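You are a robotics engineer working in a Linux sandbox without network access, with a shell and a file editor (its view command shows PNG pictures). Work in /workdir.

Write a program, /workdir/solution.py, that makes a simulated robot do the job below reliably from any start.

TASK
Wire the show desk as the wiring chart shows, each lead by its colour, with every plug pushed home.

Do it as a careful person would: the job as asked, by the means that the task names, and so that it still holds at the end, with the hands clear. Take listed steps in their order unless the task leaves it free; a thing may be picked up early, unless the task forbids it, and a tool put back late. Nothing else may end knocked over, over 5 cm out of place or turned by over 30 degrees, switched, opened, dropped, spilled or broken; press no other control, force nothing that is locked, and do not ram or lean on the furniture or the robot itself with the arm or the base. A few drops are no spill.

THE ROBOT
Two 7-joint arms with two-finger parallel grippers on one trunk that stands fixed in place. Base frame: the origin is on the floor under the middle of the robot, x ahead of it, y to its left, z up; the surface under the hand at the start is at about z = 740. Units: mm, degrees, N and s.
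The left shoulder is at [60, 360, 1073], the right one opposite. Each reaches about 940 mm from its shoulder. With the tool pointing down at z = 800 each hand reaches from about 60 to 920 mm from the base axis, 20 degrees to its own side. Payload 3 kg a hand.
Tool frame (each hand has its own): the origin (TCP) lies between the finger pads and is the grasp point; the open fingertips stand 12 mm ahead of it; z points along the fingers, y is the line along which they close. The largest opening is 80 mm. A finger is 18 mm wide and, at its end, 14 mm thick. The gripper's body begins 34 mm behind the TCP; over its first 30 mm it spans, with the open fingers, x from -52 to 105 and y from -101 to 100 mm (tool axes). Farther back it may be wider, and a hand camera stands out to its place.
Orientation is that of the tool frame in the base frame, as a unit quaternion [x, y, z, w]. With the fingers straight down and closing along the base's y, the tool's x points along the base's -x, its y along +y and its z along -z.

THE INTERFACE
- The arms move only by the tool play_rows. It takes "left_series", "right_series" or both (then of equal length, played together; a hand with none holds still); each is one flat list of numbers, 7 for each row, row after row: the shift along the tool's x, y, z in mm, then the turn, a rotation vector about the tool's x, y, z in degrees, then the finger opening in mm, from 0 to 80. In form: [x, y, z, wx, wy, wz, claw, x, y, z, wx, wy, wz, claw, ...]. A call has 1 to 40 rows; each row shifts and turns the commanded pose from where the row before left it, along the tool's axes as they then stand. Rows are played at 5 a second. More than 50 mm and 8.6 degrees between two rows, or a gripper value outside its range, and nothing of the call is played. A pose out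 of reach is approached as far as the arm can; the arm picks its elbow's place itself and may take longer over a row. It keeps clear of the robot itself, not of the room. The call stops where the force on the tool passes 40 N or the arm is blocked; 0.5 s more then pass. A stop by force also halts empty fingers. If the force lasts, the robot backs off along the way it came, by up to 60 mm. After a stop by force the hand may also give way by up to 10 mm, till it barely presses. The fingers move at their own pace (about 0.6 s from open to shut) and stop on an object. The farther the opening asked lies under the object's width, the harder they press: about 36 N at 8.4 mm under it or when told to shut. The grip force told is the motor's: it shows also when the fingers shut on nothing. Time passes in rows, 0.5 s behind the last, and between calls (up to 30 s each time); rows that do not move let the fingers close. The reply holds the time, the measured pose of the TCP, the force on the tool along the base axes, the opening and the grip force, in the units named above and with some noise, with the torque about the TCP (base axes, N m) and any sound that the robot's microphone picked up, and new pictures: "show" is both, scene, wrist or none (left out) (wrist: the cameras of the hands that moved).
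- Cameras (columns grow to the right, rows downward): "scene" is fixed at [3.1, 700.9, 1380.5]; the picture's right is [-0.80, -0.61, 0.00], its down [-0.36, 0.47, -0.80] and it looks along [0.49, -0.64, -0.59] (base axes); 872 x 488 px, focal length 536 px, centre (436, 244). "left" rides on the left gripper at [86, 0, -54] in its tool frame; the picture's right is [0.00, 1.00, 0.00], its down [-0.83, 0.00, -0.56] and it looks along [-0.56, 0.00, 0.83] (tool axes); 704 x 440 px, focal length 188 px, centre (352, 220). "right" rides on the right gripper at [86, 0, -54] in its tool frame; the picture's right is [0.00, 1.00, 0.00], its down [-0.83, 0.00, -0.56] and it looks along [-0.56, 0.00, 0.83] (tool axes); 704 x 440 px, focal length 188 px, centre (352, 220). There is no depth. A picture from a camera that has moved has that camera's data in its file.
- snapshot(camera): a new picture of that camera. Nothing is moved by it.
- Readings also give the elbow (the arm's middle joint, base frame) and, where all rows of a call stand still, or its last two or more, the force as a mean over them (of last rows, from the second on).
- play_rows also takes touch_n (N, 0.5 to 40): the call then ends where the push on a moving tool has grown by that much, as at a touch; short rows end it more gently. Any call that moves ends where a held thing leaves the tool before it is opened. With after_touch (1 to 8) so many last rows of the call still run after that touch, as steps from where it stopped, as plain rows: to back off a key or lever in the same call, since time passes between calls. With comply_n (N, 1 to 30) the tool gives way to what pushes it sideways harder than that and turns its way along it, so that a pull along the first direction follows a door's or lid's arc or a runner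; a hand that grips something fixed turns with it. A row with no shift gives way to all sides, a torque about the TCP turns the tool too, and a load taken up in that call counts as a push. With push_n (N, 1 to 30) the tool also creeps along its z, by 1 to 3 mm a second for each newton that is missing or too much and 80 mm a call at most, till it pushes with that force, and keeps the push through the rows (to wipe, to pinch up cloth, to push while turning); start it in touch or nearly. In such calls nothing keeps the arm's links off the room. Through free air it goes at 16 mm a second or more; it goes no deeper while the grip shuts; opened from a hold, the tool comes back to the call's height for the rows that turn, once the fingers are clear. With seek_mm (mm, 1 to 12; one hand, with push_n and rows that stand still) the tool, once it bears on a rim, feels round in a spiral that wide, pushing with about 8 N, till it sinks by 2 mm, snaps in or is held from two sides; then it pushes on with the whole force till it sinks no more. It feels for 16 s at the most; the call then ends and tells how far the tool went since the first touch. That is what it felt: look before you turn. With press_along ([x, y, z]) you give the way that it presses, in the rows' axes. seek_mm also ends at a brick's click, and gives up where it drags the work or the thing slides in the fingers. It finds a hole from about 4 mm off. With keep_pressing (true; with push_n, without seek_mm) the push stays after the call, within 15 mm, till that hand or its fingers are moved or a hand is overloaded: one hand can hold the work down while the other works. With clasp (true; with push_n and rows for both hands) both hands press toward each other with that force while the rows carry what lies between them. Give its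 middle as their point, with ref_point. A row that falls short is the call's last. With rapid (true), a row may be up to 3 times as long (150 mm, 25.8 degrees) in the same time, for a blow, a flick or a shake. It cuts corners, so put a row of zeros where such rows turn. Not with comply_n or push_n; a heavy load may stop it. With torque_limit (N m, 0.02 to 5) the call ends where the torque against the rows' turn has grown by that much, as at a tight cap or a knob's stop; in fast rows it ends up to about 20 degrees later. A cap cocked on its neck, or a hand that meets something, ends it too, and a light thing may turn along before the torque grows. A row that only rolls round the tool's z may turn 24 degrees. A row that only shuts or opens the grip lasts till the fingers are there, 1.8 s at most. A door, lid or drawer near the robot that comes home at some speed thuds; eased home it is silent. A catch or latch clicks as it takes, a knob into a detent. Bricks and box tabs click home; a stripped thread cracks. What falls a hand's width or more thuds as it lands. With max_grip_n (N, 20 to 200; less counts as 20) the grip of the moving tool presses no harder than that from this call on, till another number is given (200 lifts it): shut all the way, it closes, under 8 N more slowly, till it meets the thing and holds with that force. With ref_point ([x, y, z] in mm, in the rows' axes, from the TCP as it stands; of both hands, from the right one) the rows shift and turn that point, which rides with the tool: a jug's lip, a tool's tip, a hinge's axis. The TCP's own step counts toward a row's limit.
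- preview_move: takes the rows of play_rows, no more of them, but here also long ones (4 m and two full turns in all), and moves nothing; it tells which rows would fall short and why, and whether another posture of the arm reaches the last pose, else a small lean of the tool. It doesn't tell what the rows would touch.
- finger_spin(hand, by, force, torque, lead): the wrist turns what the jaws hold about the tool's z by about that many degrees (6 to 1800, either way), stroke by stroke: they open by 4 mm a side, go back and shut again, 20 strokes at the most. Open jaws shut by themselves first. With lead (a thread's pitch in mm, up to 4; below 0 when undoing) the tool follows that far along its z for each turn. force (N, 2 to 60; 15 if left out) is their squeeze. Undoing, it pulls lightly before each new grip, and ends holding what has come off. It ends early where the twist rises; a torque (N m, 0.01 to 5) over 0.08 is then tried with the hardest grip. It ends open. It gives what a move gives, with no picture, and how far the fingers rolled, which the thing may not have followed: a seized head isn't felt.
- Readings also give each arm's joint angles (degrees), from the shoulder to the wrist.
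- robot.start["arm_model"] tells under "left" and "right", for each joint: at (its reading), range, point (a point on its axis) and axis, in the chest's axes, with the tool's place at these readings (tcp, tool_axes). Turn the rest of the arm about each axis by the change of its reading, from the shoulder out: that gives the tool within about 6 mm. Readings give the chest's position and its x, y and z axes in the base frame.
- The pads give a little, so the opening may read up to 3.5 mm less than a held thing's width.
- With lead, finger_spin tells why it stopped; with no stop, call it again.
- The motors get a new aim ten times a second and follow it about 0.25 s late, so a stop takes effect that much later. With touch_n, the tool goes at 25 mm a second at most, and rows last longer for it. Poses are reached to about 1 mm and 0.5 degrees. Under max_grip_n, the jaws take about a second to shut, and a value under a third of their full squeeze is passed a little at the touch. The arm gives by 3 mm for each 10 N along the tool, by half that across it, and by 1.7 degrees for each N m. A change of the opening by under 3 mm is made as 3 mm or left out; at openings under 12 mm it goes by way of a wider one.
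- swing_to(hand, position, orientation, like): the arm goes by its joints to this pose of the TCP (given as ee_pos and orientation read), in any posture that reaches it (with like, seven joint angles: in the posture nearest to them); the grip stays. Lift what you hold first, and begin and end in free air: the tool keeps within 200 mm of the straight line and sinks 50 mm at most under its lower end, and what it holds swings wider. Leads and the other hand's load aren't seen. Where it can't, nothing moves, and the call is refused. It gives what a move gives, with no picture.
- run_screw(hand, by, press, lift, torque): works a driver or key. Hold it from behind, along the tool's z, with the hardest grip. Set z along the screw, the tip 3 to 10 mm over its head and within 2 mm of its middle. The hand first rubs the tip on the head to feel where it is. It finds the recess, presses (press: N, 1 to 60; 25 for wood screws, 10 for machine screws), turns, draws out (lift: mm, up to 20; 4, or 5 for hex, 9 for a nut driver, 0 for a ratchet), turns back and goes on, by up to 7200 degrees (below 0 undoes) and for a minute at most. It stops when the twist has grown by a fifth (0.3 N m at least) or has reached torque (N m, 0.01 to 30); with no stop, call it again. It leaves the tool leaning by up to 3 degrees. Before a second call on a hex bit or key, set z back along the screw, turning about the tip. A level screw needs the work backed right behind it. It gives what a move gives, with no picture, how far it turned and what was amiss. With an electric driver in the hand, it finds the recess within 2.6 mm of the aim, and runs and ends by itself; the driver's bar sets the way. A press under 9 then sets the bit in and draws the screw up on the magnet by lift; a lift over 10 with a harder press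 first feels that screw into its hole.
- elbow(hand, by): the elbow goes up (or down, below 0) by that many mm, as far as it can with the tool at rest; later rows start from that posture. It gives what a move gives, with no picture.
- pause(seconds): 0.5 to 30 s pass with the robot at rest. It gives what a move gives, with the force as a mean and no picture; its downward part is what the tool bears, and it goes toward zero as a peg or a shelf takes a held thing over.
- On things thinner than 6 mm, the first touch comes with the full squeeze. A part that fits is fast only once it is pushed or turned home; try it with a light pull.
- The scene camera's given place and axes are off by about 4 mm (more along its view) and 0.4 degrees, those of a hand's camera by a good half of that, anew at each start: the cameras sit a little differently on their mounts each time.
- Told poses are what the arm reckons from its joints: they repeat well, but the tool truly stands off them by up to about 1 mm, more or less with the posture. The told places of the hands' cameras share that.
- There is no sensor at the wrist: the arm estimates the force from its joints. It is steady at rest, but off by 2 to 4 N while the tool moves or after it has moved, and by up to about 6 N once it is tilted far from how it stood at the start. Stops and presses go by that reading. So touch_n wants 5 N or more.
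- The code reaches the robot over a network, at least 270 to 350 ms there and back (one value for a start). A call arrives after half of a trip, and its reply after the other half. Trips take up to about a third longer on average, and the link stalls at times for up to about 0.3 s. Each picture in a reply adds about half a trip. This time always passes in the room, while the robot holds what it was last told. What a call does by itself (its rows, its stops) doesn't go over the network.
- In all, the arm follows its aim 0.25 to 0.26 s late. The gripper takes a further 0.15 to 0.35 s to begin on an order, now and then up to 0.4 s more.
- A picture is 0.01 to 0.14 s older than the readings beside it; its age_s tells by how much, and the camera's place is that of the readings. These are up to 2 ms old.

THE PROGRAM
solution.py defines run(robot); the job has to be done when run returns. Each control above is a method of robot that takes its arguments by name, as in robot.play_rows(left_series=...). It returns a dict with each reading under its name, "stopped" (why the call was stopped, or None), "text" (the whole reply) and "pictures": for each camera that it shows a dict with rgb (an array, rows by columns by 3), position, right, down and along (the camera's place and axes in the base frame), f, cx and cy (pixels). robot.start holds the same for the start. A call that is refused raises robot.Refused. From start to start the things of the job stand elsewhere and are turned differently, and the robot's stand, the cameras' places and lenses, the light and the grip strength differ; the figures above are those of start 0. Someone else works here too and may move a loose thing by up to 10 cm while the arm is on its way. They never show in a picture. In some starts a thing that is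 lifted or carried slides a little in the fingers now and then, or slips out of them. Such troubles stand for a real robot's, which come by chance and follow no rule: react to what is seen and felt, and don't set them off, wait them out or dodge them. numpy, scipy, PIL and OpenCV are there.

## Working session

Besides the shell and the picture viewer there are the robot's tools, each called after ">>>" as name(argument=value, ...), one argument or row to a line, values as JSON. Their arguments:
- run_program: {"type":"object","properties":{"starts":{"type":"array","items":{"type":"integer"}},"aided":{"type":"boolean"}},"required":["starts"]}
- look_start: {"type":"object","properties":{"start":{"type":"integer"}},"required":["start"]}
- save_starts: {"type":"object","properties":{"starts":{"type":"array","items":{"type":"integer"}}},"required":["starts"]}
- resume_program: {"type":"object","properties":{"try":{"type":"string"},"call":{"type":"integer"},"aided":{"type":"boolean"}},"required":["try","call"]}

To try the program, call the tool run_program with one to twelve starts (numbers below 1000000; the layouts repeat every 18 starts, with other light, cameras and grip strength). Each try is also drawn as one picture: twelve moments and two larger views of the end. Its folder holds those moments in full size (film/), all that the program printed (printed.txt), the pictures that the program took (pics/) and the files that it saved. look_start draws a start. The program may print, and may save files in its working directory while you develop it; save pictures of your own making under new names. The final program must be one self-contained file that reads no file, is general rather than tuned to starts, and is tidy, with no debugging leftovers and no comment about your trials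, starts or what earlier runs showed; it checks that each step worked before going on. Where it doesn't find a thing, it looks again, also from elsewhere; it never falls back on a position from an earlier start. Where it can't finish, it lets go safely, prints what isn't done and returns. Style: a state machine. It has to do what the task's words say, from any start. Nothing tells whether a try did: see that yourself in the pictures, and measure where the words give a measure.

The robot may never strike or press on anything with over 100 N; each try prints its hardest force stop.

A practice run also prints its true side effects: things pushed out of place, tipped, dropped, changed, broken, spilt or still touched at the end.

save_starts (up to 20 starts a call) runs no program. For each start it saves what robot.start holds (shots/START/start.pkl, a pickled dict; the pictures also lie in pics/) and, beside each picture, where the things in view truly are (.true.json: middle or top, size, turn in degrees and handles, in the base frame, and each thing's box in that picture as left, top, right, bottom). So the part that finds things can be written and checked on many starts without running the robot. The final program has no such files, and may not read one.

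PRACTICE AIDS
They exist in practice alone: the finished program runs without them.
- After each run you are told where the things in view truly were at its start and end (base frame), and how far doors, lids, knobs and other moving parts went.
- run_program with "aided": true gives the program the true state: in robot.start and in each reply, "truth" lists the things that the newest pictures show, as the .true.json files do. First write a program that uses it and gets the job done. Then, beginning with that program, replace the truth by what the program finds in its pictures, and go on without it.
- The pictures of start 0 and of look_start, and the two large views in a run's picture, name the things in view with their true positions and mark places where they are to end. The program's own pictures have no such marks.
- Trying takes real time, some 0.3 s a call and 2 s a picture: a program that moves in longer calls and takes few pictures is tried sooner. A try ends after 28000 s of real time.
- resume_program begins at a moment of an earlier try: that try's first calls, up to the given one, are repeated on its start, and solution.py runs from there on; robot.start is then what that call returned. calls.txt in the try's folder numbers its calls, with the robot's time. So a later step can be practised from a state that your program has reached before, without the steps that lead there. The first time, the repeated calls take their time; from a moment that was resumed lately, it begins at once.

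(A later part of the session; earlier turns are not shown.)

```bash
cd /workdir && cat src/p_job.py
```

```text
# ---------------------------------------------------------------------------------- the job

MAX_TRIES = 14                      # for each plug


class Job:
    """The state machine: each state is a method that returns the next one, or None at the end."""

    def __init__(self, robot):
        self.robot = robot
        self.arms = [Arm(robot, name) for name in ('left', 'right')]
        self.arm = None             # the arm that is out over the desk
        self.chart = None
        self.ends = []
        self.cords = {}             # what each arm's last survey showed
        self.fresh = set()          # the arms whose survey is newer than the last handling
        self.searches = 0           # surveys in a row that missed a plug
        self.planner = None
        self.end = self.grasp = None
        self.held = None            # the pose of the held plug in the tool's frame
        self.pushes = 0

    def run(self):
        state = self.find_desk
        while state:
            try:
                state = state()
            except self.robot.Refused as refusal:
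                print(f'A move was refused: {refusal}')
                state = {self.finish: None, self.give_up: self.finish}.get(state, self.give_up)
        if not self.ends:
            print('Not done: no lead is plugged in.')
        for end in self.ends:
            if not end.home:
                print(f'Not done: the {end.colour} plug is not home in the {end.name}.')

    def use(self, arm):
        """Makes room for this arm."""
        if arm is not self.arm:
            self.arms[self.arms.index(arm) - 1].park()
            self.arm = arm
        return arm

    # ------------------------------------------------------------------ the desk and its chart

    def find_desk(self):
        views = [arm.view() for arm in self.arms]
        row = find_row(views)
        for x, y in ((400, 260), (570, 180), (480, 320)):
            if row is None:
                views = views[-2:] + [arm.look(tool_at(x, y * arm.side, 340)) for arm in self.arms]
                row = find_row(views)
        if row is None:
            print('The devices were not found.')
            return None
        for arm in self.arms:
            arm.shift_frame(row)
        return self.find_chart

    def find_chart(self):
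        for x, y, z, tilt in ((-90, 20, 340, 42), (-130, 60, 310, 40), (-130, -20, 380, 30), (-70, -40, 300, 45)):
            self.chart = read_chart(self.use(self.arms[y < 0]).look(tool_at(x, y, z, tilt=tilt)))
            if self.chart:
                return self.find_sockets
        print('The chart could not be read.')
        return self.finish

    def find_sockets(self):
        left, right = self.arms
        views = {left: [], right: []}
        for shift in (0, 25, -25):
            found = {}
            for arm in (left, right):
                self.use(arm).swing(tool_at(-110, 0, 210, tilt=10))
                for y, yaw in ((20, 0), (110, 28), (130, -28), (245, -12), (340, 6), (310, 24)):
                    x, aside, _ = -105 * heading(yaw * arm.side)
                    spot = tool_at(x, arm.side * y + aside + shift, 105, arm.side * yaw, 22)
                    views[arm].append(arm.look(spot))
                arm.move(tool_at(-100, arm.pose.p[1], SURVEY_Z))
                found[arm] = measure_sockets(views[arm])
            if all(found.values()) and self.assign_sockets({arm: found[arm][2] for arm in found}):
                for arm, (mount, origin, _) in found.items():
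                    arm.mount = mount
                    arm.shift_frame(origin)
                return self.survey
        print('The sockets were not found.')
        return self.finish

    def assign_sockets(self, found):
        """Makes the ends from the sockets that each arm saw; False unless they are all there."""
        left, right = self.arms
        ys = [*found[left], *(y for y in found[right] if y < found[left][-1] - 15)]
        if len(ys) != MIXER_PORTS + DEVICE_PORTS:
            return False
        first = int(np.argmin([np.ptp(np.diff(ys[k:k + MIXER_PORTS])) for k in range(DEVICE_PORTS + 1)]))
        mixer, devices = ys[first:first + MIXER_PORTS], ys[:first] + ys[first + MIXER_PORTS:]
        if np.ptp(np.diff(mixer)) > 8:
            return False
        for colour, (on_mixer, on_device) in self.chart.items():
            arm = left if on_device < first else right
            pair = []
            for name, y in (('mixer', mixer[on_mixer]), ('device', devices[on_device])):
                own = min(found[arm], key=lambda other: abs(other - y))
                pair.append(End(colour, name, arm, own if abs(own - y) < 8 else y))
            pair[0].partner, pair[1].partner = pair[1], pair[0]
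            self.ends += pair
        return True

    # ------------------------------------------------------------------ looking and choosing

    def survey(self):
        """Looks over this arm's half of the desk: which plugs are home, and where the rest lie."""
        arm = self.arm
        dx, dy = ((0, 0), (-30, 60), (-15, -60))[self.searches % 3]
        spots = [tool_at(x + dx, (y + dy) * arm.side, SURVEY_Z, tilt=-18)
                 for x, y in ((-45, 70), (-150, 215), (-45, 360))]
        if arm.off_by(spots[0])[0] > arm.off_by(spots[-1])[0]:
            spots.reverse()
        arm.rise(CARRY_Z + 15)
        views = [arm.look(spot) for spot in spots]
        area = Area(arm.side)
        self.cords[arm] = Cords(views, area)
        ends = [end for end in self.ends if end.arm is arm]
        for end in ends:
            self.check_socket(views, end)
        for colour in COLOURS:
            empty = sorted((end for end in ends if end.colour == colour and not end.plug), key=lambda end: end.y)
            plugs = [plug for plug in find_plugs(views, colour, area) if not self.is_shadow(plug)] if empty else []
            plugs = sorted(plugs[:len(empty)], key=lambda plug: plug.pose.p[1])
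            if len(plugs) == 2 and self.cords[arm].crossed(*plugs):
                plugs.reverse()     # else the lead would be twisted, and roll its second plug over
            if 0 < len(plugs) < len(empty):
                empty = [min(empty, key=lambda end: abs(end.y - plugs[0].pose.p[1]))]
            for end, plug in zip(empty, plugs):
                end.plug = plug
        self.cords[arm].drop_shadows([end.plug for end in self.ends if end.plug and end.colour == 'black'])
        if self.searches < 2 and any(not end.plug and end.tries < MAX_TRIES for end in ends):
            self.searches += 1
            return self.survey
        for end in ends:
            if not end.plug and end.partner.plug:
                end.plug = self.cords[arm].far_end(end.partner.plug)
        self.searches = 0
        self.fresh.add(arm)
        return self.choose

    def is_shadow(self, plug):
        """Whether what looks like a black plug lies where a coloured one leaves no room for it."""
        return plug.colour == 'black' and plug.pose.p[2] < 12 and any(
            over_plug(end.plug, plug.pose.p) < 5
            for end in self.ends if end.plug and end.colour != 'black' and not end.in_socket)

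    def check_socket(self, views, end):
        """Notes whether this end's socket has its plug in it, and whether that is home."""
        end.plug = None
        if end.tries:
            plug = fit_at_socket(views, end.colour, end.seat)
            shows = body_share(views, plug) > 0.5
            if shows and plug.match > 0.7:
                end.plug = plug
            elif shows and end.home and np.linalg.norm(plug.pose.p - end.seat.p) < 4:
                end.plug = Plug(end.colour, end.seat)
        end.home = end.home and end.in_socket and not (end.plug.match and end.has_shifted(self.searches))

    def choose(self):
        todo = [end for end in self.ends if not end.home and end.tries < MAX_TRIES]
        stale = [arm for arm in self.arms if arm not in (self.cords if todo else self.fresh)]
        if stale:
            self.use(stale[0])
            return self.survey
        if not todo:
            return self.finish
        self.planner = Planner(self.ends, [end for end in todo if end.plug], self.cords)
        for end in self.planner.ranking(self.arm):
            if end.arm not in self.fresh:
                self.use(end.arm)
                return self.survey
            grasp = self.planner.grasps[end]
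            if (grasp is None or end.missed) and not end.nearly_home:
                grasp = plan_tug(end, self.cords[end.arm], self.planner.solids(end)) or grasp
            if grasp:
                self.use(end.arm)
                self.end, self.grasp = end, grasp
                end.tries += 1
                self.fresh.clear()
                return self.tug if grasp.on_cord else self.pick
        for end in todo:
            end.tries += MAX_TRIES // 3
        self.fresh.clear()
        self.use(todo[0].arm)
        return self.survey

    # ------------------------------------------------------------------ handling

    def hover(self, **options):
        arm, tool = self.arm, self.grasp.tool
        x, y, z = tool.p
        return (arm.swing(tool_at(np.clip(x, -150, -60), y, TRAVEL_Z, facing(tool), -8)) and
                arm.move(tool.at_height(max(HOVER_Z, z + 30)), grip=self.grasp.gap, step=30.0, rest=2, **options))

    def close(self):
        """Feels down to the grasp and shuts the fingers; False if something was in their way."""
        arm, tool = self.arm, self.grasp.tool
        arm.feel(arm.corrected(tool))
        if arm.pose.p[2] > tool.p[2] + 3.0:
            return False
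        return arm.move(grip=0, rest=2)

    def tug(self):
        arm, end = self.arm, self.end
        end.missed, end.tugged = False, np.vstack([end.tugged, self.grasp.tool.p])
        if not (self.hover() and self.close() and 1.0 < arm.gap < 4 * CORD_RADIUS):
            self.open_wide()
            return self.let_go
        start = arm.aim.shifted([0, 0, 7.0])
        if arm.feel(start, *self.grasp.path):
            arm.feel(arm.aim.shifted([0, 0, -5.0]))
        else:
            # A cord that has been drawn taut round the fingers would rise with them.
            back = start.p - arm.pose.p
            arm.feel(arm.aim.shifted(back * 40 / max(np.linalg.norm(back), 40)), force=15.0)
        return self.let_go

    def open_wide(self):
        """Opens the fingers as wide as there is room for, since a cord between them would hang on a pad."""
        arm, solids = self.arm, self.planner.solids(self.end)
        gaps = [gap for gap in (24, 32, 44) if min(finger_room(arm.pose, gap, solids), hand_room(arm.pose, gap)) > 2]
        arm.move(grip=max([arm.gap + 6, CORD_GAP, *gaps]), rest=2)

    def pick(self):
        arm, end, plug = self.arm, self.end, self.end.plug
        if not self.hover(look=True):
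            return self.survey
        seen = fit_plug([arm.view()], plug.colour, plug.pose, UNDER_HAND)
        end.doubted = not end.doubted and (seen.match < 0.5 or np.linalg.norm(seen.pose.p - plug.pose.p) > 3.5)
        if end.doubted:
            return self.survey
        shut = self.close()
        upright, on_edge = (shut and abs(arm.gap + 1.1 - size) < 1.2 for size in (plug.kind.width, plug.kind.height))
        end.missed = not (upright or on_edge)
        if end.missed:
            return self.let_go
        ahead = (plug.pose.p - arm.pose.p) @ heading(plug.pose.yaw)
        fingers = level(*arm.pose.p[:2], plug.pose.p[2], facing(arm.pose))
        self.held = arm.pose.inverse() @ fingers.nudged([ahead, 0, 0, 0, -plug.pose.pitch, 0])
        self.pushes = 0
        if upright and end.in_socket:
            return self.square_up
        arm.move(*self.grasp.path, step=8.0)
        if upright:
            return self.lift
        return self.stretch if end.partner.home and end.stretches < 2 * end.tippings else self.tip_over

    def tip_over(self):
        """Sets a plug that lies on its edge down in the open, and pushes it over with a fingertip."""
        arm, end = self.arm, self.end
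        self.set_down(self.planner.free_spot(end, arm.pose.p))
        end.tippings += 1
        side, reach = (-1) ** end.tippings * heading(facing(arm.aim) + 90), (arm.gap - end.plug.kind.height) / 2
        stroke = ((-2, 6.0), (7, 7.5), (19, 10.0))
        arm.move(*(arm.aim.shifted(side * (reach + y) + [0, 0, z]) for y, z in stroke), step=3.0, touch_n=9.0)
        return self.let_go

    def stretch(self):
        """Lays a plug that its twisted cord holds on its edge far from its partner: drawn out, the cord turns it."""
        end = self.end
        span = CORD_LENGTH - (65, 45, 25, 35)[end.stretches % 4]
        end.stretches += 1
        self.set_down(self.planner.free_spot(end, [-195, end.y, 0], span), touch_n=9.0)
        return self.let_go

    def holding(self):
        return self.arm.gap > KINDS[self.end.colour].height - 4

    def see_held(self):
        """Updates where the plug sits in the fingers; False unless it could go in like that."""
        arm, colour = self.arm, self.end.colour
        view = arm.view()
        pads = [arm.pose.out(box([-PAD - 1, PAD + 1], side * np.array([0, FINGER]) + side * arm.gap / 2, [-11, 13]))
                for side in (-1, 1)]
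        view.open = ~view.stencil(*pads) if colour == 'black' else np.ones_like(view.open)
        plug = fit_in_hand(view, colour, arm.pose @ self.held)
        clear = plug.match > 0.6
        if clear:
            self.held = arm.pose.inverse() @ plug.pose
        home = self.tool_for(0.0)
        firm = self.holding() and abs(self.held.inverse().p[0]) < BODY / 2 - 1
        return firm and (clear or not self.pushes) and -5 < -home.pitch < 24 and hand_room(home, arm.gap) > 1

    def held_level(self):
        """Whether the plug still lies level: one that is pushed against the panel may swivel in the fingers."""
        return self.see_held() and abs((self.arm.pose @ self.held).pitch) < 10

    def tool_for(self, standoff):
        """The tool's pose that holds the plug square before its socket, this far from home."""
        return self.end.seat.shifted([-standoff, 0, 0]) @ self.held.inverse()

    def standoff(self):
        return self.end.seat.p[0] - (self.arm.pose @ self.held).p[0]

    def lift(self):
        arm = self.arm
        arm.move(arm.aim.shifted(-8 * heading(facing(arm.aim))).at_height(CARRY_Z), step=15.0)
        return self.carry if self.holding() else self.let_go

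    def carry(self):
        """Takes the plug to before its socket and looks at it there, with the bare table behind it."""
        arm, end, there = self.arm, self.end, True
        if self.planner.under_a_cord(end):
            # Close along the panels that cord slides off behind, where it would else be drawn taut.
            there = arm.feel(*(tool_at(-55, y, CARRY_Z + 5, tilt=TILT) for y in (arm.aim.p[1], end.y)), force=13.0)
        there = there and arm.move(tool_at(-110, end.y, CARRY_Z + 5, tilt=-25), step=20.0, look=True)
        return self.line_up if there and self.see_held() and self.pushes < 3 else self.lay_down

    def line_up(self):
        arm, tip = self.arm, KINDS[self.end.colour].tip
        before = self.tool_for(tip + 9)
        if not (arm.move(before.at_height(CARRY_Z), step=20.0) and arm.feel(before, force=12.0) and self.holding()):
            return self.lay_down
        arm.move(arm.corrected(self.tool_for(tip + 3)), rest=1)
        return self.push

    def square_up(self):
        """Sets a plug straight that is partly in its socket."""
        self.end.leeway += 0.7
        self.arm.feel(self.arm.corrected(self.tool_for(max(self.standoff(), 0.0) + 0.3)), force=15.0)
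        return self.push

    def push(self):
        arm, end, tip = self.arm, self.end, KINDS[self.end.colour].tip
        self.pushes += 1
        end.pushed_to.clear()
        arm.play([[0.0] * 7] * 10, arm.aim, push_n=30, seek_mm=2 + 2 * self.pushes, press_along=arm.pose.R[0].tolist())
        snapped = 'snap' in arm.reply['text']
        if self.holding() and self.standoff() < tip - 3:
            # The search may end at the snap, which comes a little before the plug is home.
            arm.feel(arm.aim.shifted([max(self.standoff() + 10, 1), 0, 0]), force=35.0)
            snapped = snapped or 'snap' in arm.reply['text']
        end.home = self.standoff() < 4.0 if snapped else self.standoff() < 1.0 and self.held_level()
        arm.give_way()
        if end.home or not self.holding():
            return self.let_go
        arm.move(arm.aim.shifted([self.standoff() - tip - 6, 0, 0]), step=8.0)
        return self.lift

    def set_down(self, spot, **options):
        """Lays the held plug on this spot, or as near as it gets, and opens the fingers wide."""
        arm, flat = self.arm, spot @ self.held.inverse()
        arm.rise(CARRY_Z)
        arm.move(tool_at(*flat.p[:2], CARRY_Z, facing(flat), np.clip(-flat.pitch, -5, 16)), step=20.0, **options)
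        if self.holding():
            arm.feel(arm.aim.at_height(flat.p[2] + 1.5))
        self.open_wide()

    def lay_down(self):
        if self.holding():
            self.set_down(self.planner.free_spot(self.end, self.arm.pose.p))
        return self.let_go

    def let_go(self):
        arm = self.arm
        if arm.grip == 0:
            arm.move(grip=max(arm.gap + 6, CORD_GAP), rest=2)
        arm.rise(CARRY_Z + 15)
        return self.survey

    def give_up(self):
        if self.arm and self.arm.grip == 0:
            self.lay_down()
            self.let_go()
        return self.finish

    def finish(self):
        for arm in self.arms:
            arm.park()
        return None


def run(robot):
    Job(robot).run()
```

```bash
cd /workdir && cat src/a_base.py src/b_view.py src/d_plug.py
```

```text
"""Wire the show desk as its chart shows.

The program finds the row of devices, reads the chart and measures the sockets.  Then it looks
over the leads, chooses the next plug so that no cord comes to lie on one that is still loose, and
pushes it home, till the pictures show every plug in its socket.

Lengths are in mm and angles in degrees.  Poses are in the desk frame: its origin lies on the table
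at the middle of the devices' fronts, with x into the panels, y to the left and z up.
"""
import itertools
from dataclasses import dataclass, field
from functools import cached_property

import cv2
import numpy as np
from scipy import ndimage
from scipy.optimize import least_squares
from scipy.spatial.transform import Rotation
from scipy.special import expit

TABLE_HEIGHT = 740.0
ROW_LENGTH, DEVICE_HEIGHT, SOCKET_HEIGHT = 850.0, 60.0, 32.0
MIXER_PORTS, DEVICE_PORTS = 8, 6

BODY, BOOT = 28.0, 10.0             # lengths of a plug's body and of its strain relief
CORD_RADIUS, CORD_LENGTH = 2.2, 400.0


@dataclass(frozen=True)
class Kind:
    """A lead's colour (hue; None for black) and the shape of its plugs."""
    hue: float
    width: float
    height: float
    tip: float
    round: bool

    @property
    def topples(self):
        """Whether such a plug readily rolls onto its edge when it is dragged."""
        return not self.round and self.height > 0.8 * self.width


KINDS = {
    'yellow': Kind(46.0, 21.0, 12.0, 9.0, False),
    'green': Kind(135.0, 16.0, 14.0, 13.0, False),
    'red': Kind(2.0, 15.0, 15.0, 30.0, True),
    'orange': Kind(25.0, 17.0, 11.0, 9.0, False),
    'black': Kind(None, 13.0, 13.0, 10.0, True),
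    'blue': Kind(218.0, 21.0, 12.0, 9.0, False),
}
COLOURS = list(KINDS)
NOTHING = np.zeros((0, 3))          # no points


# ---------------------------------------------------------------------------------- geometry

def heading(yaw):
    yaw = np.radians(yaw)
    return np.stack([np.cos(yaw), np.sin(yaw), np.zeros_like(yaw)], axis=-1)


def bearing(vector):
    return np.degrees(np.arctan2(vector[1], vector[0]))


def wrap(angle, period=360.0):
    return (angle + period / 2) % period - period / 2


def box(xs, ys, zs):
    """All points with these x, y and z values."""
    return np.stack(np.meshgrid(xs, ys, zs, indexing='ij'), axis=-1).reshape(-1, 3).astype(float)


def outside(x, y, back, front, half_width):
    """How far points lie outside a rectangle along the x axis; below 0 within it."""
    along, across = np.maximum(back - x, x - front), np.abs(y) - half_width
    return np.hypot(np.maximum(along, 0), np.maximum(across, 0)) + np.minimum(np.maximum(along, across), 0)


@dataclass(eq=False)
class Pose:
    """A place and the axes that go with it."""
    p: np.ndarray
    R: np.ndarray

    def out(self, points):
        return np.asarray(points, float) @ self.R.T + self.p

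    def into(self, points):
        return (np.asarray(points, float) - self.p) @ self.R

    def __matmul__(self, other):
        return Pose(self.out(other.p), self.R @ other.R)

    def inverse(self):
        return Pose(-self.p @ self.R, self.R.T)

    def shifted(self, shift):
        return Pose(self.p + shift, self.R)

    def at_height(self, z):
        return Pose(np.array([self.p[0], self.p[1], z]), self.R)

    def nudged(self, change):
        """Shifted by change[:3] and turned by change[3:], both along its own axes."""
        change = np.asarray(change, float)
        return self @ Pose(change[:3], Rotation.from_rotvec(change[3:], degrees=True).as_matrix())

    @property
    def yaw(self):
        return bearing(self.R[:, 0])

    @property
    def pitch(self):
        """How far the x axis points upward."""
        return np.degrees(np.arcsin(np.clip(self.R[2, 0], -1, 1)))


def level(x, y, z, yaw=0.0):
    """The upright pose at this place that faces along yaw."""
    c, s, _ = heading(yaw)
    return Pose(np.array([x, y, z], float), np.array([[c, -s, 0.0], [s, c, 0.0], [0.0, 0.0, 1.0]]))


def tool_at(x, y, z, yaw=0.0, tilt=0.0):
    """Fingers down, camera behind them, facing along yaw; tilt swings the fingers forward."""
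    c, s, _ = heading(tilt)
    return level(x, y, z, yaw) @ Pose(np.zeros(3), np.array([[-c, 0.0, s], [0.0, 1.0, 0.0], [-s, 0.0, -c]]))


def facing(tool):
    return bearing(tool.R[:, 1]) - 90.0


# ---------------------------------------------------------------------------------- pictures

HUE_BANDS = {                       # lowest hue, highest hue, least chroma against the grey level
    'yellow': (36, 66, 0.30), 'green': (75, 170, 0.15), 'red': (-20, 13, 0.25),
    'orange': (13, 36, 0.40), 'blue': (195, 245, 0.22),
}


def pixel_values(image, pixels, beyond=0.0):
    """The image's values at these (column, row) places, between pixels too."""
    if image.ndim == 3:
        return np.stack([pixel_values(image[..., k], pixels, beyond) for k in range(3)], axis=-1)
    return ndimage.map_coordinates(image, [pixels[..., 1], pixels[..., 0]], np.float32, 1, cval=beyond)


def disc(size):
    return cv2.getStructuringElement(cv2.MORPH_ELLIPSE, (size, size))


class Paint:
    """Which pixels of a picture have which lead's colour, once its greys are made neutral."""

    def __init__(self, rgb, usable, span):
        """span: a width in pixels that no black thing of interest fills."""
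        grey = rgb.mean(axis=2)
        plain = usable & (grey > 0.8 * np.median(grey[usable])) & (np.ptp(rgb, axis=2) < 0.3 * grey)
        white = np.median(rgb[plain if plain.sum() > 200 else usable], axis=0)
        self.rgb = cv2.GaussianBlur((rgb / np.maximum(white, 1)).astype(np.float32), (0, 0), 0.6)
        self.grey = self.rgb.mean(axis=2)
        hue = cv2.cvtColor(self.rgb, cv2.COLOR_RGB2HSV)[..., 0]
        spread = np.ptp(self.rgb, axis=2)
        chroma = spread / np.clip(self.grey * 1.4, 0.5, 1.0)
        self.masks = {colour: ((hue - low) % 360 < high - low) & (chroma > least) & usable
                      for colour, (low, high, least) in HUE_BANDS.items()}
        self.hued = np.any(list(self.masks.values()), axis=0)
        ground = cv2.morphologyEx(np.minimum(self.grey, 1.15), cv2.MORPH_CLOSE, disc(int(span) | 1))
        self.masks['black'] = (self.grey < 0.6 * ground) & (spread < 0.13) & usable & ~self.hued
        self._strengths = {'black': -np.log(self.grey + 0.1) / 0.8}

    def foreign(self, colour):
        return self.hued & ~self.masks[colour]

    def strength(self, colour):
        """An image that is about 1 on this colour and 0 on the greys around it."""
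        if colour not in self._strengths:
            mix = np.cos(np.radians(KINDS[colour].hue - np.array([0, 120, 240])))
            tint = self.rgb @ mix.astype(np.float32) / np.sqrt(self.grey + 0.05)
            tint[self.foreign(colour)] = 0
            own = self.masks[colour]
            self._strengths[colour] = np.clip(tint / (np.median(tint[own]) if own.any() else 1.0), -0.2, 1.0)
        return self._strengths[colour]


class View:
    """A hand camera's picture, with the camera's pose corrected for the error of its mount."""

    def __init__(self, picture, frame, tool, gap, mount):
        self.rgb = np.asarray(picture['rgb'])[..., :3].astype(np.float32)
        self.grey = self.rgb.mean(axis=2)
        u, _, v = np.linalg.svd(np.column_stack([picture[k] for k in ('right', 'down', 'along')]))
        self.told = frame.inverse() @ Pose(np.asarray(picture['position'], float), u @ v)
        self.camera = self.told.nudged(mount)
        self.f = float(picture['f'])
        self.centre = np.array([picture['cx'], picture['cy']]) - 0.5
        self.tool, self.gap = tool, gap
        self.open = self._past_gripper()

    @cached_property
    def paint(self):
        return Paint(self.rgb, self.open, np.clip(45 * self.f / self.camera.p[2], 25, 75))

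    def project(self, points, camera=None):
        q = (camera or self.camera).into(points)
        return self.centre + self.f * q[..., :2] / np.maximum(q[..., 2:], 1e-3)

    def on_panel(self, pixel):
        """The point of the devices' fronts that shows at this pixel."""
        ray = self.camera.R @ [*(pixel - self.centre) / self.f, 1.0]
        return self.camera.p - ray * self.camera.p[0] / ray[0]

    def sample(self, image, points, beyond=0.0):
        return pixel_values(image, self.project(points), beyond)

    def sees(self, points):
        return self.sample(self.open, points) > 0.99

    def outline(self, points):
        """The convex outline of these points in the picture."""
        return cv2.convexHull(self.project(points).astype(np.float32))[:, 0]

    def stencil(self, *solids):
        """The pixels that these convex solids cover."""
        mask = np.zeros(self.grey.shape, np.uint8)
        for solid in solids:
            corners = np.clip(self.outline(solid), -4000, 4000)
            cv2.fillConvexPoly(mask, np.round(corners * 16).astype(np.int32), 1, shift=4)
        return mask.astype(bool)

    def _past_gripper(self):
        solids = [box([-25, 25], [-110, 110], [-60, -32])]
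        for side in (-1, 1):
            inner = self.gap / 2 - 3
            pad = box([-12, 12], side * (inner + np.array([0, 20])), [-13, 15])
            root = box([-14, 14], side * (inner + np.array([6, 36])), [-40, -24])
            solids += [pad, np.vstack([pad[pad[:, 2] < 0], root])]
        return ~self.stencil(*(self.tool.out(solid) for solid in solids))


def colour_share(views, colour, points, covered=0.0):
    """For each point, the share of the views that show this colour there.

    Another lead's colour, which may lie over it, counts as the share covered.
    """
    own = seen = 0.0
    for view in views:
        pixels = view.project(points)
        own = own + pixel_values(view.paint.masks[colour], pixels)
        if covered:
            own = own + covered * pixel_values(view.paint.foreign(colour), pixels)
        seen = seen + pixel_values(view.open, pixels)
    return own / np.maximum(seen, 1.0)


# ---------------------------------------------------------------------------------- the plugs
# A plug's frame has its origin in the middle of the body, x toward the tip and z up.

ON_TABLE = np.array([6.0, 6.0, 2.0, 4.0, 3.0, 12.0])    # how far a fit may stray: shifts, turns
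UNDER_HAND = np.array([4.0, 4.0, 0.3, 1.0, 1.0, 6.0])
IN_HAND = np.array([1.0, 0.4, 4.0, 1.0, 8.0, 1.5])
SLIDING = np.array([8.0, 0.4, 6.0, 1.0, 6.0, 1.5])
IN_SOCKET = np.array([6.0, 1.0, 1.0, 1.0, 2.0, 2.0])
ON_PANEL = np.array([6.0, 6.0, 6.0, 10.0, 15.0, 12.0])


def rod(radii_at):
    """The rims of a round solid along x, from pairs of x and radius."""
    angles = np.linspace(0, 2 * np.pi, 24, endpoint=False)
    return np.vstack([np.column_stack([np.full(24, x), r * np.cos(angles), r * np.sin(angles)])
                      for x, r in radii_at])


def body_points(kind):
    if kind.round:
        r, x = kind.width / 2, BODY / 2
        return rod([(-x, r - 0.5), (0.5 - x, r), (x - 0.5, r), (x, r - 0.5)])
    half, bevel = np.array([BODY, kind.width, kind.height]) / 2, 1.3
    return np.vstack([box([-1, 1], [-1, 1], [-1, 1]) * (half - bevel * (1 - axis)) for axis in np.eye(3)])


def tip_points(kind):
    if kind.round:
        return rod([(BODY / 2, 3.2), (BODY / 2 + kind.tip, 3.2)])
    return box([BODY / 2, BODY / 2 + kind.tip], np.array([-1, 1]) * (kind.width / 2 - 2.5),
               np.array([-1, 1]) * (kind.height / 2 - 2.5))


BOOT_POINTS = rod([(-BODY / 2, 3.4), (-BODY / 2 - BOOT, 2.6)])


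@dataclass(eq=False)
class Plug:
    colour: str
    pose: Pose
    match: float = 0.0              # the share of its outline that the pictures bear out

    @property
    def kind(self):
        return KINDS[self.colour]

    def top(self):
        """Points all over the top of the body, the boot and the tip."""
        kind, half = self.kind, BODY / 2
        across = np.linspace(-1, 1, 5)
        return self.pose.out(np.vstack([
            box(np.linspace(-half, half, 8), across * kind.width / 2, [kind.height / 2]),
            box(np.arange(-half - BOOT, half + kind.tip + 1, 3), across[::2] * 3.4, [3.4])]))


def outline_edges(view, colour, pose, span):
    """Points on the outline of a plug at this pose, and where the picture has an edge near each.

    Returns the points in the plug's frame, the outline's normals, the edges' pixels and their
    weights, or None where too little of the outline shows.
    """
    kind, paint = KINDS[colour], view.paint
    body = body_points(kind)
    corners = view.project(pose.out(body)).astype(np.float32)
    hull = cv2.convexHull(corners, returnPoints=False)[:, 0]
    if not 15 < cv2.arcLength(corners[hull], True) < 900:
        return None
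    points, normals = [], []
    for a, b in zip(hull, np.roll(hull, -1)):
        du, dv = corners[b] - corners[a]
        length = np.hypot(du, dv)
        count = max(int(round(length / 1.5)), int(length > 0.7))
        points += [body[a] + (body[b] - body[a]) * (k + 0.5) / count for k in range(count)]
        normals += [np.array([dv, -du]) / (length + 1e-9)] * count
    points, normals = np.array(points), np.array(normals)
    pixels = view.project(pose.out(points))
    covers = [view.outline(pose.out(BOOT_POINTS))]
    if colour == 'black':
        covers.append(view.outline(pose.out(tip_points(kind))))
    free = np.array([all(cv2.pointPolygonTest(cover, tuple(map(float, pixel)), True) < -1.5 for cover in covers)
                     for pixel in pixels + normals])
    hidden = ~view.open | paint.foreign(colour)
    free &= pixel_values(hidden, pixels + 1.5 * normals, 1.0) + pixel_values(hidden, pixels - normals, 1.0) < 0.2
    if free.sum() < 8:
        return None
    points, normals, pixels = points[free], normals[free], pixels[free]
    steps = np.arange(-span - 1, span + 1.01, 0.25)
    profile = pixel_values(paint.strength(colour), pixels[:, None] + steps[:, None] * normals[:, None])
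    drop, steps = profile[:, :-8] - profile[:, 8:], steps[4:-4]
    peak = (drop * (1 - 0.3 * (steps / span) ** 2)).argmax(axis=1)
    height = drop[np.arange(len(peak)), peak]
    near = np.clip(drop - 0.7 * height[:, None], 0, None) * (np.abs(steps - steps[peak][:, None]) < 1.6)
    edges = pixels + normals * ((near @ steps) / (near.sum(axis=1) + 1e-9))[:, None]
    return points, normals, edges, np.clip(height / 0.3, 0, 1) * (height > 0.1)


def fit_plug(views, colour, guess, freedom, reach=5.0):
    """Moves a plug from the guessed pose till its outline lies on the pictures' edges."""
    change, match = np.zeros(7), 0.0      # the pose's change, and the outline's swell in pixels
    freedom = np.append(freedom, 0.4)
    for span in (reach, reach, 3.0, 2.0, 2.0):
        found = [(view, outline_edges(view, colour, guess.nudged(change[:6]), span)) for view in views]
        found = [(view, *edges) for view, edges in found if edges]
        if not found:
            return Plug(colour, guess)
        weight = np.concatenate([edges[-1] for edges in found])

        def misses(x):
            pose = guess.nudged(x[:6])
            return x[6] + np.concatenate([((view.project(pose.out(points)) - edges) * normals).sum(axis=1)
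                                          for view, points, normals, edges, _ in found])

        change = least_squares(lambda x: np.concatenate([misses(x) * weight / 0.7, x / freedom]),
                               change, loss='soft_l1', xtol=1e-3, ftol=1e-3, max_nfev=8).x
        match = np.mean(weight * (np.abs(misses(change)) < 1.0))
    return Plug(colour, guess.nudged(change[:6]), match)


def fit_in_hand(view, colour, guess):
    """The held plug.  A slide along its length shows only in its size, so a small one is taken for none."""
    slid = fit_plug([view], colour, guess, SLIDING, 8.0)
    if slid.match < 0.85:
        slid = max(slid, *(fit_plug([view], colour, guess.nudged([x, 0, 0, 0, 0, 0]), SLIDING, 8.0) for x in (-7, 7)),
                   key=lambda plug: plug.match)
    x, _, z = guess.into(slid.pose.p) if slid.match > 0.7 else np.zeros(3)
    return fit_plug([view], colour, guess.nudged([x - np.clip(x, -3.5, 3.5), 0, z, 0, 0, 0]), IN_HAND, 6.0)


def fit_at_socket(views, colour, seat):
    """The plug in this seat or, where that fits poorly, one that hangs out of it or leans on the panel."""
    plug = fit_plug(views, colour, seat, IN_SOCKET)
    if plug.match > 0.7:
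        return plug
    askew = max((fit_plug(views, colour, seat.nudged([-5, 0, dip / 10, 0, dip, yaw]), ON_PANEL)
                 for dip in (-45, -20, 20) for yaw in (-15, 15)), key=lambda other: other.match)
    return askew if askew.match > max(plug.match + 0.15, 0.7) else plug


def body_share(views, plug):
    """How much of the plug's body shows its colour."""
    inside = box(np.linspace(-11, 11, 7), np.linspace(-1, 1, 3) * (plug.kind.width / 2 - 3), [0])
    return colour_share(views, plug.colour, plug.pose.out(inside), 0.5).mean()


def tail_share(views, plug):
    """How well the pictures show a cord of the plug's colour behind it and none ahead of it."""
    steps = np.arange(3.0, 28.0, 2.0)
    bends = np.arange(-4, 5)[:, None] * 2.0 * (np.clip(steps - BOOT, 0, None) / 18) ** 1.5
    line = np.stack(np.broadcast_arrays(BODY / 2 + steps, bends, -steps / 12), axis=-1)
    behind, ahead = (colour_share(views, plug.colour, plug.pose.out(line * [way, 1, 1]), 0.5).mean(axis=1).max()
                     for way in (-1, 1))
    return behind - 0.5 * ahead


def plug_template(kind, yaw, cell):
    """Weights for a map seen from above that favour a body with a cord behind it and nothing around it."""
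    steps = np.arange(-40.0, 41.0, cell)
    x, y, _ = level(0, 0, 0, yaw).into(box(steps, steps, [0])).T
    parts = ((1.0, outside(x, y, -12, 12, kind.width / 2 - 2)),
             (-0.6, outside(x, np.abs(y) - kind.width / 2 - 4, -12, 12, 0)),
             (0.5, outside(x, y, -37, -17, 0)), (-0.3, outside(x, y, 17, 21, 0)))
    parts = [(weight, np.clip(1 - distance / cell, 0, 1)) for weight, distance in parts]
    return sum(weight * part / part.sum() for weight, part in parts).reshape(len(steps), -1)


def find_plugs(views, colour, area):
    """The loose plugs of this colour in this area of the table, best first."""
    kind, yaws = KINDS[colour], np.arange(0, 360, 6)
    points = area.grid(kind.height / 2)
    share = colour_share(views, colour, points)
    scores = np.array([cv2.filter2D(share, -1, plug_template(kind, yaw, area.cell)) for yaw in yaws])
    score = scores.max(axis=0)
    peaks = np.argwhere((score > 0.65) & (score == ndimage.maximum_filter(score, int(18 / area.cell))))
    plugs = []
    for row, col in sorted(peaks, key=lambda peak: -score[tuple(peak)])[:7]:
        plug = fit_plug(views, colour, level(*points[row, col], yaws[scores[:, row, col].argmax()]), ON_TABLE)
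        reverse = Plug(colour, plug.pose.nudged([0, 0, 0, 0, 0, 180]), plug.match)
        plug = max(plug, reverse, key=lambda way: tail_share(views, way))
        if (plug.match > 0.55 and kind.height / 2 - 3 < plug.pose.p[2] < 24 and plug.pose.p[0] < -10
                and body_share(views, plug) > 0.6 and tail_share(views, plug) > 0.2):
            plugs.append(plug)
    plugs.sort(key=lambda plug: -plug.match)
    return [plug for k, plug in enumerate(plugs)
            if all(outside(*better.pose.into(plug.pose.p)[:2], -BODY, BODY, 0) > 8 for better in plugs[:k])]
```

```bash
cd /workdir && cat src/m_arm.py src/f_grasp.py; cat t_held3.py; cat mk_resume2.py
```

```text
# ---------------------------------------------------------------------------------- the arms

SHOULDER = np.array([60.0, 360.0, 1073.0])      # the left one, in the base frame
HOVER_Z, CARRY_Z, TRAVEL_Z, SURVEY_Z, TURN_Z = 63.0, 75.0, 140.0, 160.0, 200.0      # heights of the TCP
SIDE_LIMIT = 485.0                              # of the hand's y: past the table's end a wall may stand
GIVE = 0.3                                      # mm for each N on the tool
UPRIGHT = [0.0, 0.0, 0.0, 130.0, 0.0, 60.0, 0.0]    # joint angles with the elbow over the shoulder


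class Arm:
    """One arm: its last reading, the pose it was last told, and moves to poses in its frame."""

    def __init__(self, robot, name):
        self.robot, self.name = robot, name
        self.side = 1 if name == 'left' else -1
        self.frame = level(0, 0, TABLE_HEIGHT)      # the desk frame as this arm reckons it
        self.mount = np.zeros(6)                    # the error of its camera's mount
        self._note(robot.start)
        self.aim, self.grip = self.pose, min(self.gap, 80.0)

    def _note(self, reply):
        self.reply = reply
        self.pose = self.frame.inverse() @ Pose(np.array(reply[self.name + '_ee_pos'], float),
                                                Rotation.from_quat(reply[self.name + '_orientation']).as_matrix())
        self.gap = float(reply[self.name + '_finger_gap'])

    def _arrive(self, reply, end):
        """Notes the reply to a move that was to lead to the pose end; True if nothing stopped it."""
        self._note(reply)
        shift, angle = self.off_by(end)
        self.aim = self.pose if reply['stopped'] or shift > 2.5 or angle > 1.0 else end
        return not reply['stopped']

    def shift_frame(self, origin):
        """Takes this pose as the origin of the desk frame from now on."""
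        self.frame = self.frame @ origin
        self.pose, self.aim = origin.inverse() @ self.pose, origin.inverse() @ self.aim

    def off_by(self, pose):
        """How far the tool stands from this pose, in mm and in degrees."""
        return (np.linalg.norm(pose.p - self.pose.p),
                np.degrees(Rotation.from_matrix(pose.R.T @ self.pose.R).magnitude()))

    def corrected(self, pose):
        """The aim that brings the tool to this nearby pose, given how far it stands off its aim now."""
        return pose.shifted(self.aim.p - self.pose.p)

    def reaches(self, tool):
        """Whether the arm can go down to this pose and up again without folding, twisting or straying too far."""
        wrist = tool.at_height(CARRY_Z).out([0, 0, -207])
        if max(abs(tool.p[1]), abs(wrist[1])) > SIDE_LIMIT:
            return False
        x, y, z = self.frame.out(wrist) - SHOULDER * [1, self.side, 1]
        outward = self.side * wrap(facing(tool))
        return np.hypot(np.hypot(x, y) - 88, z) > 225 and -165 < outward < 115 + 0.5 * self.side * bearing([x, y])

    def play(self, rows, end, **options):
        """Plays rows that lead to the pose end; True if nothing stopped them."""
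        series = {self.name + '_series': [float(x) for row in rows for x in row]}
        return self._arrive(self.robot.play_rows(**series, **options), end)

    def swing(self, pose):
        """Goes through free air; a wide turn, on which the hand sinks, is made high up and off the devices."""
        if abs(wrap(facing(pose) - facing(self.aim))) > 60:
            start, goal = (Pose(np.array([min(end.p[0], -110), end.p[1], max(end.p[2], TURN_Z)]), end.R)
                           for end in (self.aim, pose))
            self.rise(TRAVEL_Z)
            if not (self.move(start) and self.by_joints(goal)):
                return False
        return self.by_joints(pose)

    def by_joints(self, pose):
        """Goes to this pose by the joints, since straight moves let the elbow drift aside."""
        goal = self.frame @ pose
        try:
            reply = self.robot.swing_to(hand=self.name, position=goal.p.tolist(), like=UPRIGHT,
                                        orientation=Rotation.from_matrix(goal.R).as_quat().tolist())
        except self.robot.Refused:
            return self.move(pose)
        return self._arrive(reply, pose)

    def move(self, *poses, grip=None, step=40.0, rest=0, look=False, **options):
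        """Goes through these poses in straight lines; True if nothing stopped it."""
        self.grip = self.grip if grip is None else float(np.clip(grip, 0, 80))
        rows, ends, here = [], [], self.aim
        for pose in poses:
            spin = Rotation.from_matrix(here.R.T @ pose.R).as_rotvec(degrees=True)
            count = int(np.ceil(max(np.linalg.norm(pose.p - here.p) / step, np.linalg.norm(spin) / 7, 1)))
            shift = (pose.p - here.p) / count
            for _ in range(count):
                change = np.concatenate([shift @ here.R, spin / count])
                here = here.nudged(change)
                rows.append([*change, self.grip])
                ends.append(here)
        for _ in range(max(rest, int(look))):
            rows.append([0.0] * 6 + [self.grip])
            ends.append(here)
        for first in range(0, len(rows), 40):
            last = min(first + 40, len(rows))
            if look and last == len(rows):
                options['show'] = 'wrist'
            if not self.play(rows[first:last], ends[last - 1], **options):
                return False
        return True

    def feel(self, *poses, force=9.0, **options):
        """Goes slowly through these poses and stops at a touch; True if there was none."""
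        return self.move(*poses, step=10.0, touch_n=force, **options)

    def give_way(self):
        """Takes the strain out of the arm, which would else spring forward when it lets go."""
        force = np.array(self.reply[self.name + '_force']) @ self.frame.R
        if np.linalg.norm(force) > 8:
            self.move(self.aim.shifted(GIVE * force))
            self.aim = self.pose

    def view(self):
        """The picture of this hand's camera as it stands now."""
        picture = (self.reply.get('pictures') or {}).get(self.name)
        if picture is None:
            picture = self.robot.snapshot(camera=self.name)['pictures'][self.name]
        return View(picture, self.frame, self.pose, self.gap, self.mount)

    def look(self, pose):
        """The picture from this pose, or from where something stopped the hand, with the fingers out of the way."""
        self.move(pose if self.swing(pose) else self.aim, grip=80, look=True)
        return self.view()

    def rise(self, z):
        """Goes straight up to at least this height."""
        if self.aim.p[2] < z:
            self.move(self.aim.at_height(z), step=20.0)

    def park(self):
        rest = tool_at(-120.0, 370.0 * self.side, 300.0)
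        if self.off_by(rest)[0] > 10:
            self.rise(SURVEY_Z)
            self.swing(rest)

# ---------------------------------------------------------------------------------- grasps

PAD, FINGER, FINGERTIP = 9.0, 14.0, 12.0    # a finger's half width, its thickness, its end past the TCP
TILT, GRIP_BACK = 8.0, 3.0                  # the usual grasp: the TCP lies this far behind a body's middle
AT_A_CORD, AT_A_PLUG, OVER_A_CORD = 1.2, 2.0, 5.4       # heights of the fingertips
CORD_GAP = 12.0                             # the opening for a cord

HAND_POINTS = np.vstack([
    box([-21, 21], np.linspace(-102, 102, 35), [-34]),
    box([-26, 26], np.linspace(-102, 102, 35), [-50, -90]),
    box([-52], [-30, 0, 30], [-47, -80]),
    box([70, 105], [-16, 16], [-35, -50]),
])


@dataclass
class Grasp:
    tool: Pose
    gap: float
    cost: float = 0.0
    path: tuple = ()                # the tool's poses as it draws what it holds along the table
    on_cord: bool = False


def reach_down(point, yaw, tilt=TILT, tips=AT_A_CORD):
    """The tool over this point, with its fingertips at the height tips."""
    c, s, _ = heading(tilt)
    return tool_at(point[0], point[1], tips + FINGERTIP * c + PAD * abs(s), yaw, tilt)


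def usual_grasp(plug):
    return reach_down(plug.pose.out([-GRIP_BACK, 0, 0]), plug.pose.yaw, tips=AT_A_PLUG)


def hand_room(tool, gap):
    """The least distance of the hand from the devices and from what stands on them or out of them."""
    fingers = tool.out(box([-PAD, PAD], np.array([-1, 1]) * (gap / 2 + FINGER), [-8, FINGERTIP]))
    x, _, z = tool.out(HAND_POINTS).T
    steps = ((-BODY - BOOT, SOCKET_HEIGHT + 5), (0.0, DEVICE_HEIGHT + 3), (42.0, DEVICE_HEIGHT + 100))
    return min(-fingers[:, 0].max(), *(np.maximum(front - x, z - top).min() for front, top in steps))


def finger_room(tool, gap, points, thickness=FINGER):
    """How far these points stay from the fingers and the space between them, all the way down."""
    x, y, z = level(*tool.out([0, 0, FINGERTIP]), facing(tool)).into(points).T
    z = z + PAD * abs(tool.R[2, 0])
    slant = np.clip(z, 0, None) * np.tan(np.radians(tool.pitch))
    room = outside(x, y, np.minimum(slant, 0) - PAD, np.maximum(slant, 0) + PAD,
                   gap / 2 + thickness + np.clip(z - 22, 0, 17))
    return room[z > -CORD_RADIUS - 0.5].min(initial=np.inf)


def within(points, place, distance):
    """Those of the points that lie this near to the place, seen from above."""
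    return points[np.hypot(*(points - place)[:, :2].T) < distance]


def over_plug(plug, points):
    """How far each point lies outside the plug's body and tip, seen from above."""
    x, y, _ = plug.pose.into(points).T
    return np.minimum(outside(x, y, -BODY / 2, BODY / 2, plug.kind.width / 2),
                      outside(x, y, 0, BODY / 2 + plug.kind.tip, 3.5))


def hindrance(plug, points, blur=2.0):
    """How likely things at these points are to bar the fingers from this plug, from 0 to 1."""
    x, y, _ = plug.pose.into(points).T
    beside = expit(-outside(x, y, -BODY / 2, 7, plug.kind.width / 2 + 20) / blur)
    over = expit(-(over_plug(plug, points) + 1) / blur)
    return np.maximum(over, beside * np.where(points[:, 2] > 8, 1.0, 0.3)).max(initial=0.0)


def plan_grasp(arm, plug, cords=NOTHING, solids=NOTHING):
    """The best way to take this plug and nothing else, clear of the cords and solids; or None."""
    kind = plug.kind
    cords, solids = within(cords, plug.pose.p, 70), within(solids, plug.pose.p, 70)
    above = cords[cords[:, 2] > plug.pose.p[2] - 2]
    free_from = plug.pose.into(above[over_plug(plug, above) < -1])[:, 0].min(initial=np.inf)
    if free_from < BODY / 2:
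        return None
    retreat = max(BODY / 2 + kind.tip + 3 - free_from, 0)       # a tip is drawn out from under a cord
    shallow = 0.4 if kind.round else 0.3
    steepest = np.clip(plug.pose.pitch + 4, 16, 26)             # the camera comes down as the hand leans
    tilts = [(np.clip(lean + plug.pose.pitch, -20, steepest), cost)
             for lean, cost in ((TILT, 0.0), (12.0, 0.05), (16.0, 0.12), (0.0, 0.15))]
    choices = ([(skew, abs(skew) / 60) for skew in range(-30, 31, 6)],
               # at the last two tilts the plug may have to be laid down and taken anew
               [*tilts, (TILT, 0.6), (-20.0, 0.6)],
               [(GRIP_BACK, 0.0), (7.0, 0.1), (0.0, 0.1)],
               # the fingertips may stay above a cord that lies flat, or press down one that hangs
               [((AT_A_PLUG, FINGER), 0.0), ((OVER_A_CORD, FINGER), shallow), ((OVER_A_CORD, 2.0), shallow + 0.2)],
               [(9.0, 0.0), (5.5, 0.08), (3.5, 0.25)])
    options = sorted((sum(cost for _, cost in option), *(value for value, _ in option))
                     for option in itertools.product(*choices))
    for cost, skew, tilt, back, (tips, thickness), slack in options:
        if cost > 0.8:
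            break
        c, s, _ = heading(abs(skew))
        gap = (kind.width + 2 * PAD * s) / c + slack
        tips = max(tips, plug.pose.p[2] - kind.height / 2)
        tool = reach_down(plug.pose.out([-back, 0, 0]), plug.pose.yaw + skew, tilt, tips)
        path = (tool.shifted([0, 0, 4.0] - retreat * heading(plug.pose.yaw)),) if retreat else ()
        if (finger_room(tool, gap, cords, thickness) > 0.5 and finger_room(tool, gap, solids) > slack / 4
                and hand_room(tool, gap) > 4 and arm.reaches(tool)
                and all(finger_room(pose, kind.width, solids) > 0 for pose in path)):
            return Grasp(tool, gap, cost + retreat / 150, path)
    return None


def cord_holds(end, cords, solids):
    """The grasps that could take this end's cord, each with the cord's length from there to the plug."""
    boot, half = BODY / 2 + BOOT, CORD_LENGTH / 2
    near = [end.pose.nudged([-boot - 2, 0, 0, 0, 0, 0]), *cords.trace(end.plug, half + 10)]
    far = cords.trace(end.partner.plug, half - 10) if end.partner.plug else []
    spots = [(spot, boot + 5 * k) for k, spot in enumerate(near)]
    spots += [(spot, boot + CORD_LENGTH - 5 * k) for k, spot in enumerate(far, 1)]
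    own = np.array([[*spot.p[:2], CORD_RADIUS, length] for spot, length in spots])
    others = np.vstack([points for colour, points in cords.points.items() if colour != end.colour])
    solids = np.vstack([solids, end.plug.top()])
    for spot, length in spots[::2]:
        close = within(np.vstack([others, own[np.abs(own[:, 3] - length) > 40, :3]]), spot.p, 60)
        flat, holds = close[close[:, 2] < 8], []
        for skew in (0, -18, 18, -36, 36):
            tool, gap = reach_down(spot.p, wrap(spot.yaw + skew, 180.0)), CORD_GAP + abs(skew) / 2.7
            if length < CORD_LENGTH - 80 and hand_room(tool, gap) > 5 and finger_room(tool, gap, solids) > 2:
                risk = (0.6 * (finger_room(tool, gap, close) < 0.5) + 0.7 * (finger_room(tool, gap, flat) < -0.5)
                        + 1.0 * (finger_room(tool, gap, close, 1.0) < 0))
                holds.append(Grasp(tool, gap, risk + abs(skew) / 200 + 0.5 * len(within(end.tugged, spot.p, 12))))
        if holds:
            yield min(holds, key=lambda hold: hold.cost), length


def drawn_along(plug, spot, length, angle, distance):
    """How the hand and the plug move when the cord is drawn from a spot, at an angle to the line from the plug.

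    Returns a pair of motions for each quarter of the way.  The plug trails like a cart, once the
    cord is taut.
    """
    link = (spot - plug.pose.p)[:2]
    span, way = np.linalg.norm(link), heading(bearing(link) + angle)
    motions = []
    for gone in np.linspace(0, distance, 5)[1:]:
        taut = max(gone - 0.8 * max(length - span, 0), 0)
        swing = angle - 2 * np.degrees(np.arctan(np.tan(np.radians(angle) / 2) * np.exp(-taut / span)))
        motions.append([level(*spot + along * way, swing) @ level(*-spot) for along in (gone, taut)])
    return motions


def pushed_along(start, goal, points):
    """How far the fingers push the first of these points that they meet on their way from start to goal."""
    x, y, _ = level(*start, bearing(goal - start)).into(points).T
    met = np.sort(x[(x > 0) & (np.abs(y) < 12)])[3:4]       # past a few stray ones
    return np.max(np.linalg.norm(goal - start) + 12 - met, initial=0.0)


def plan_tug(end, cords, solids):
    """How to draw a plug that can't be gripped to a free place by its cord; or None."""
    arm, plug = end.arm, end.plug
    others = within(np.vstack([*cords.around(plug, 170).values(), solids]), plug.pose.p, 220)
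    aloft = np.vstack([points[points[:, 2] > 9] for colour, points in cords.points.items() if colour != plug.colour])
    options = []
    for hold, length in cord_holds(end, cords, solids):
        widest = 160 if length < 50 else 80         # close behind the plug, the cord is stiff enough to push
        for angle, distance in itertools.product(range(-widest, widest + 1, 20), (35, 55, 80, 110, 150)):
            motions = drawn_along(plug, hold.tool.p, length, angle, distance)
            hand, drawn = motions[-1][0].out(hold.tool.p), Plug(plug.colour, motions[-1][1] @ plug.pose)
            slack = CORD_LENGTH + 2 * (BODY / 2 + BOOT) - length - np.linalg.norm(hand - end.partner.pose.p)
            moved = np.linalg.norm(drawn.pose.p - plug.pose.p)
            if hand[0] > -280 and abs(hand[1]) < 440 and slack > 25 and moved > 20 and drawn.pose.p[0] < -60:
                cost = hold.cost + distance / 600 + length / 600 + (drawn.pose.yaw / 130) ** 2 + abs(angle) / 200
                cost += max(-hand[0] - 220, 0) / 200 + max(-drawn.pose.p[0] - 160, 0) / 100
                cost += 1.2 * hindrance(drawn, within(others, drawn.pose.p, 70), 5.0)
                cost += min(pushed_along(hold.tool.p, hand, aloft) / 70, 1.2)
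                options.append((cost + 0.5 * (hand_room(usual_grasp(drawn), 30) < 12), hold, motions))
    best = None
    for cost, hold, motions in sorted(options, key=lambda option: option[0]):
        if best and cost > best.cost:
            break
        for tilt, about in itertools.product((TILT, -10.0, -25.0), (0, 180)):
            tool = reach_down(hold.tool.p, facing(hold.tool) + about, tilt)
            path = tuple((hand @ tool).shifted([0, 0, 7.0]) for hand, _ in motions)
            if all(arm.reaches(pose) and hand_room(pose, hold.gap) > 5 and finger_room(pose, CORD_GAP, solids) > 2
                   for pose in (tool, *path)):
                cost += 0.05 * sum((over_plug(Plug(plug.colour, motion @ plug.pose), others) < 0).any()
                                   for _, motion in motions)
                if best is None or cost < best.cost:
                    best = Grasp(tool, hold.gap, cost, path, on_cord=True)
                break
    return best
from t_held import *
D=pickle.load(open('v/held.pkl','rb')); R={}; S={}
for name,f,n,p,Rm,ahead,skew,m in D:
    r=R.get(name) or Run(name); R[name]=r; c=CN[n[0]]
    v=held_view(r,f,c); g=v.tool@Pose(p,Rm)
    a=fit_plug([v],c,g,IN_HAND,8.0); b=fit_in_hand(v,c,g)
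    T=[14+KINDS[c].tip,0,0]; d=g.into(b.pose.out(T))-g.into(a.pose.out(T)); dp=b.pose.pitch-a.pose.pitch
    if np.abs(d).max()>1.5 or b.match<.75: print(name[9:],num(f),n,g.into(b.pose.p),'pitch %.0f'%(b.pose.pitch-g.pitch),'tip diff',d,'%.1f  %.2f -> %.2f'%(dp,a.match,b.match),'grip %.0f'%(b.pose.into(v.tool.p)[0]))
    else: S.setdefault(c,[]).append([*d,dp,a.match*10,b.match*10])
for c,x in S.items(): print(c,len(x),np.mean(x,0),np.std(x,0))
# mk_resume2.py run hand homes [exp.py]
from fv import *
r=Run(sys.argv[1]); hand=sys.argv[2]; home=sys.argv[3].split(',')
arms={h:([float(x) for x in (*r.F[h].p,r.F[h].yaw)],r.mount[h].tolist()) for h in r.F}; sy={n:float(r.y(n)) for n in SOCK}
open('v/resume.py','w').write(f'''
def _restore(self):
    CN=dict(Y='yellow',G='green',R='red',O='orange',K='black',B='blue')
    for a in self.arms:
        fr,mo={arms}[a.name]; a.frame=level(*fr); a.mount=np.array(mo); a._note(self.robot.start); a.aim=a.pose
    for c in 'YGROKB':
        p=[End(CN[c],n,self.arms[c in 'OKB'],{sy}[c+n[0]]) for n in ('mixer','device')]; p[0].partner,p[1].partner=p[1],p[0]; self.ends+=p
    for e in self.ends:
        if _nm(e) in {home}: e.home=True; e.tries=1; e.plug=Plug(e.colour,e.seat)
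        if _nm(e)[0] in SKIP[0]: e.tries=MAX_TRIES
    self.arm=self.arms[{hand=='r'}]
    return getattr(self,START[0])
START=['survey']; SKIP=['{"OKB" if hand=="l" else "YGR"}']
Job.find_desk=_restore
'''+(open(sys.argv[4]).read() if sys.argv[4:] else ''))
os.system('./build.sh dbg v/resume.py')
```

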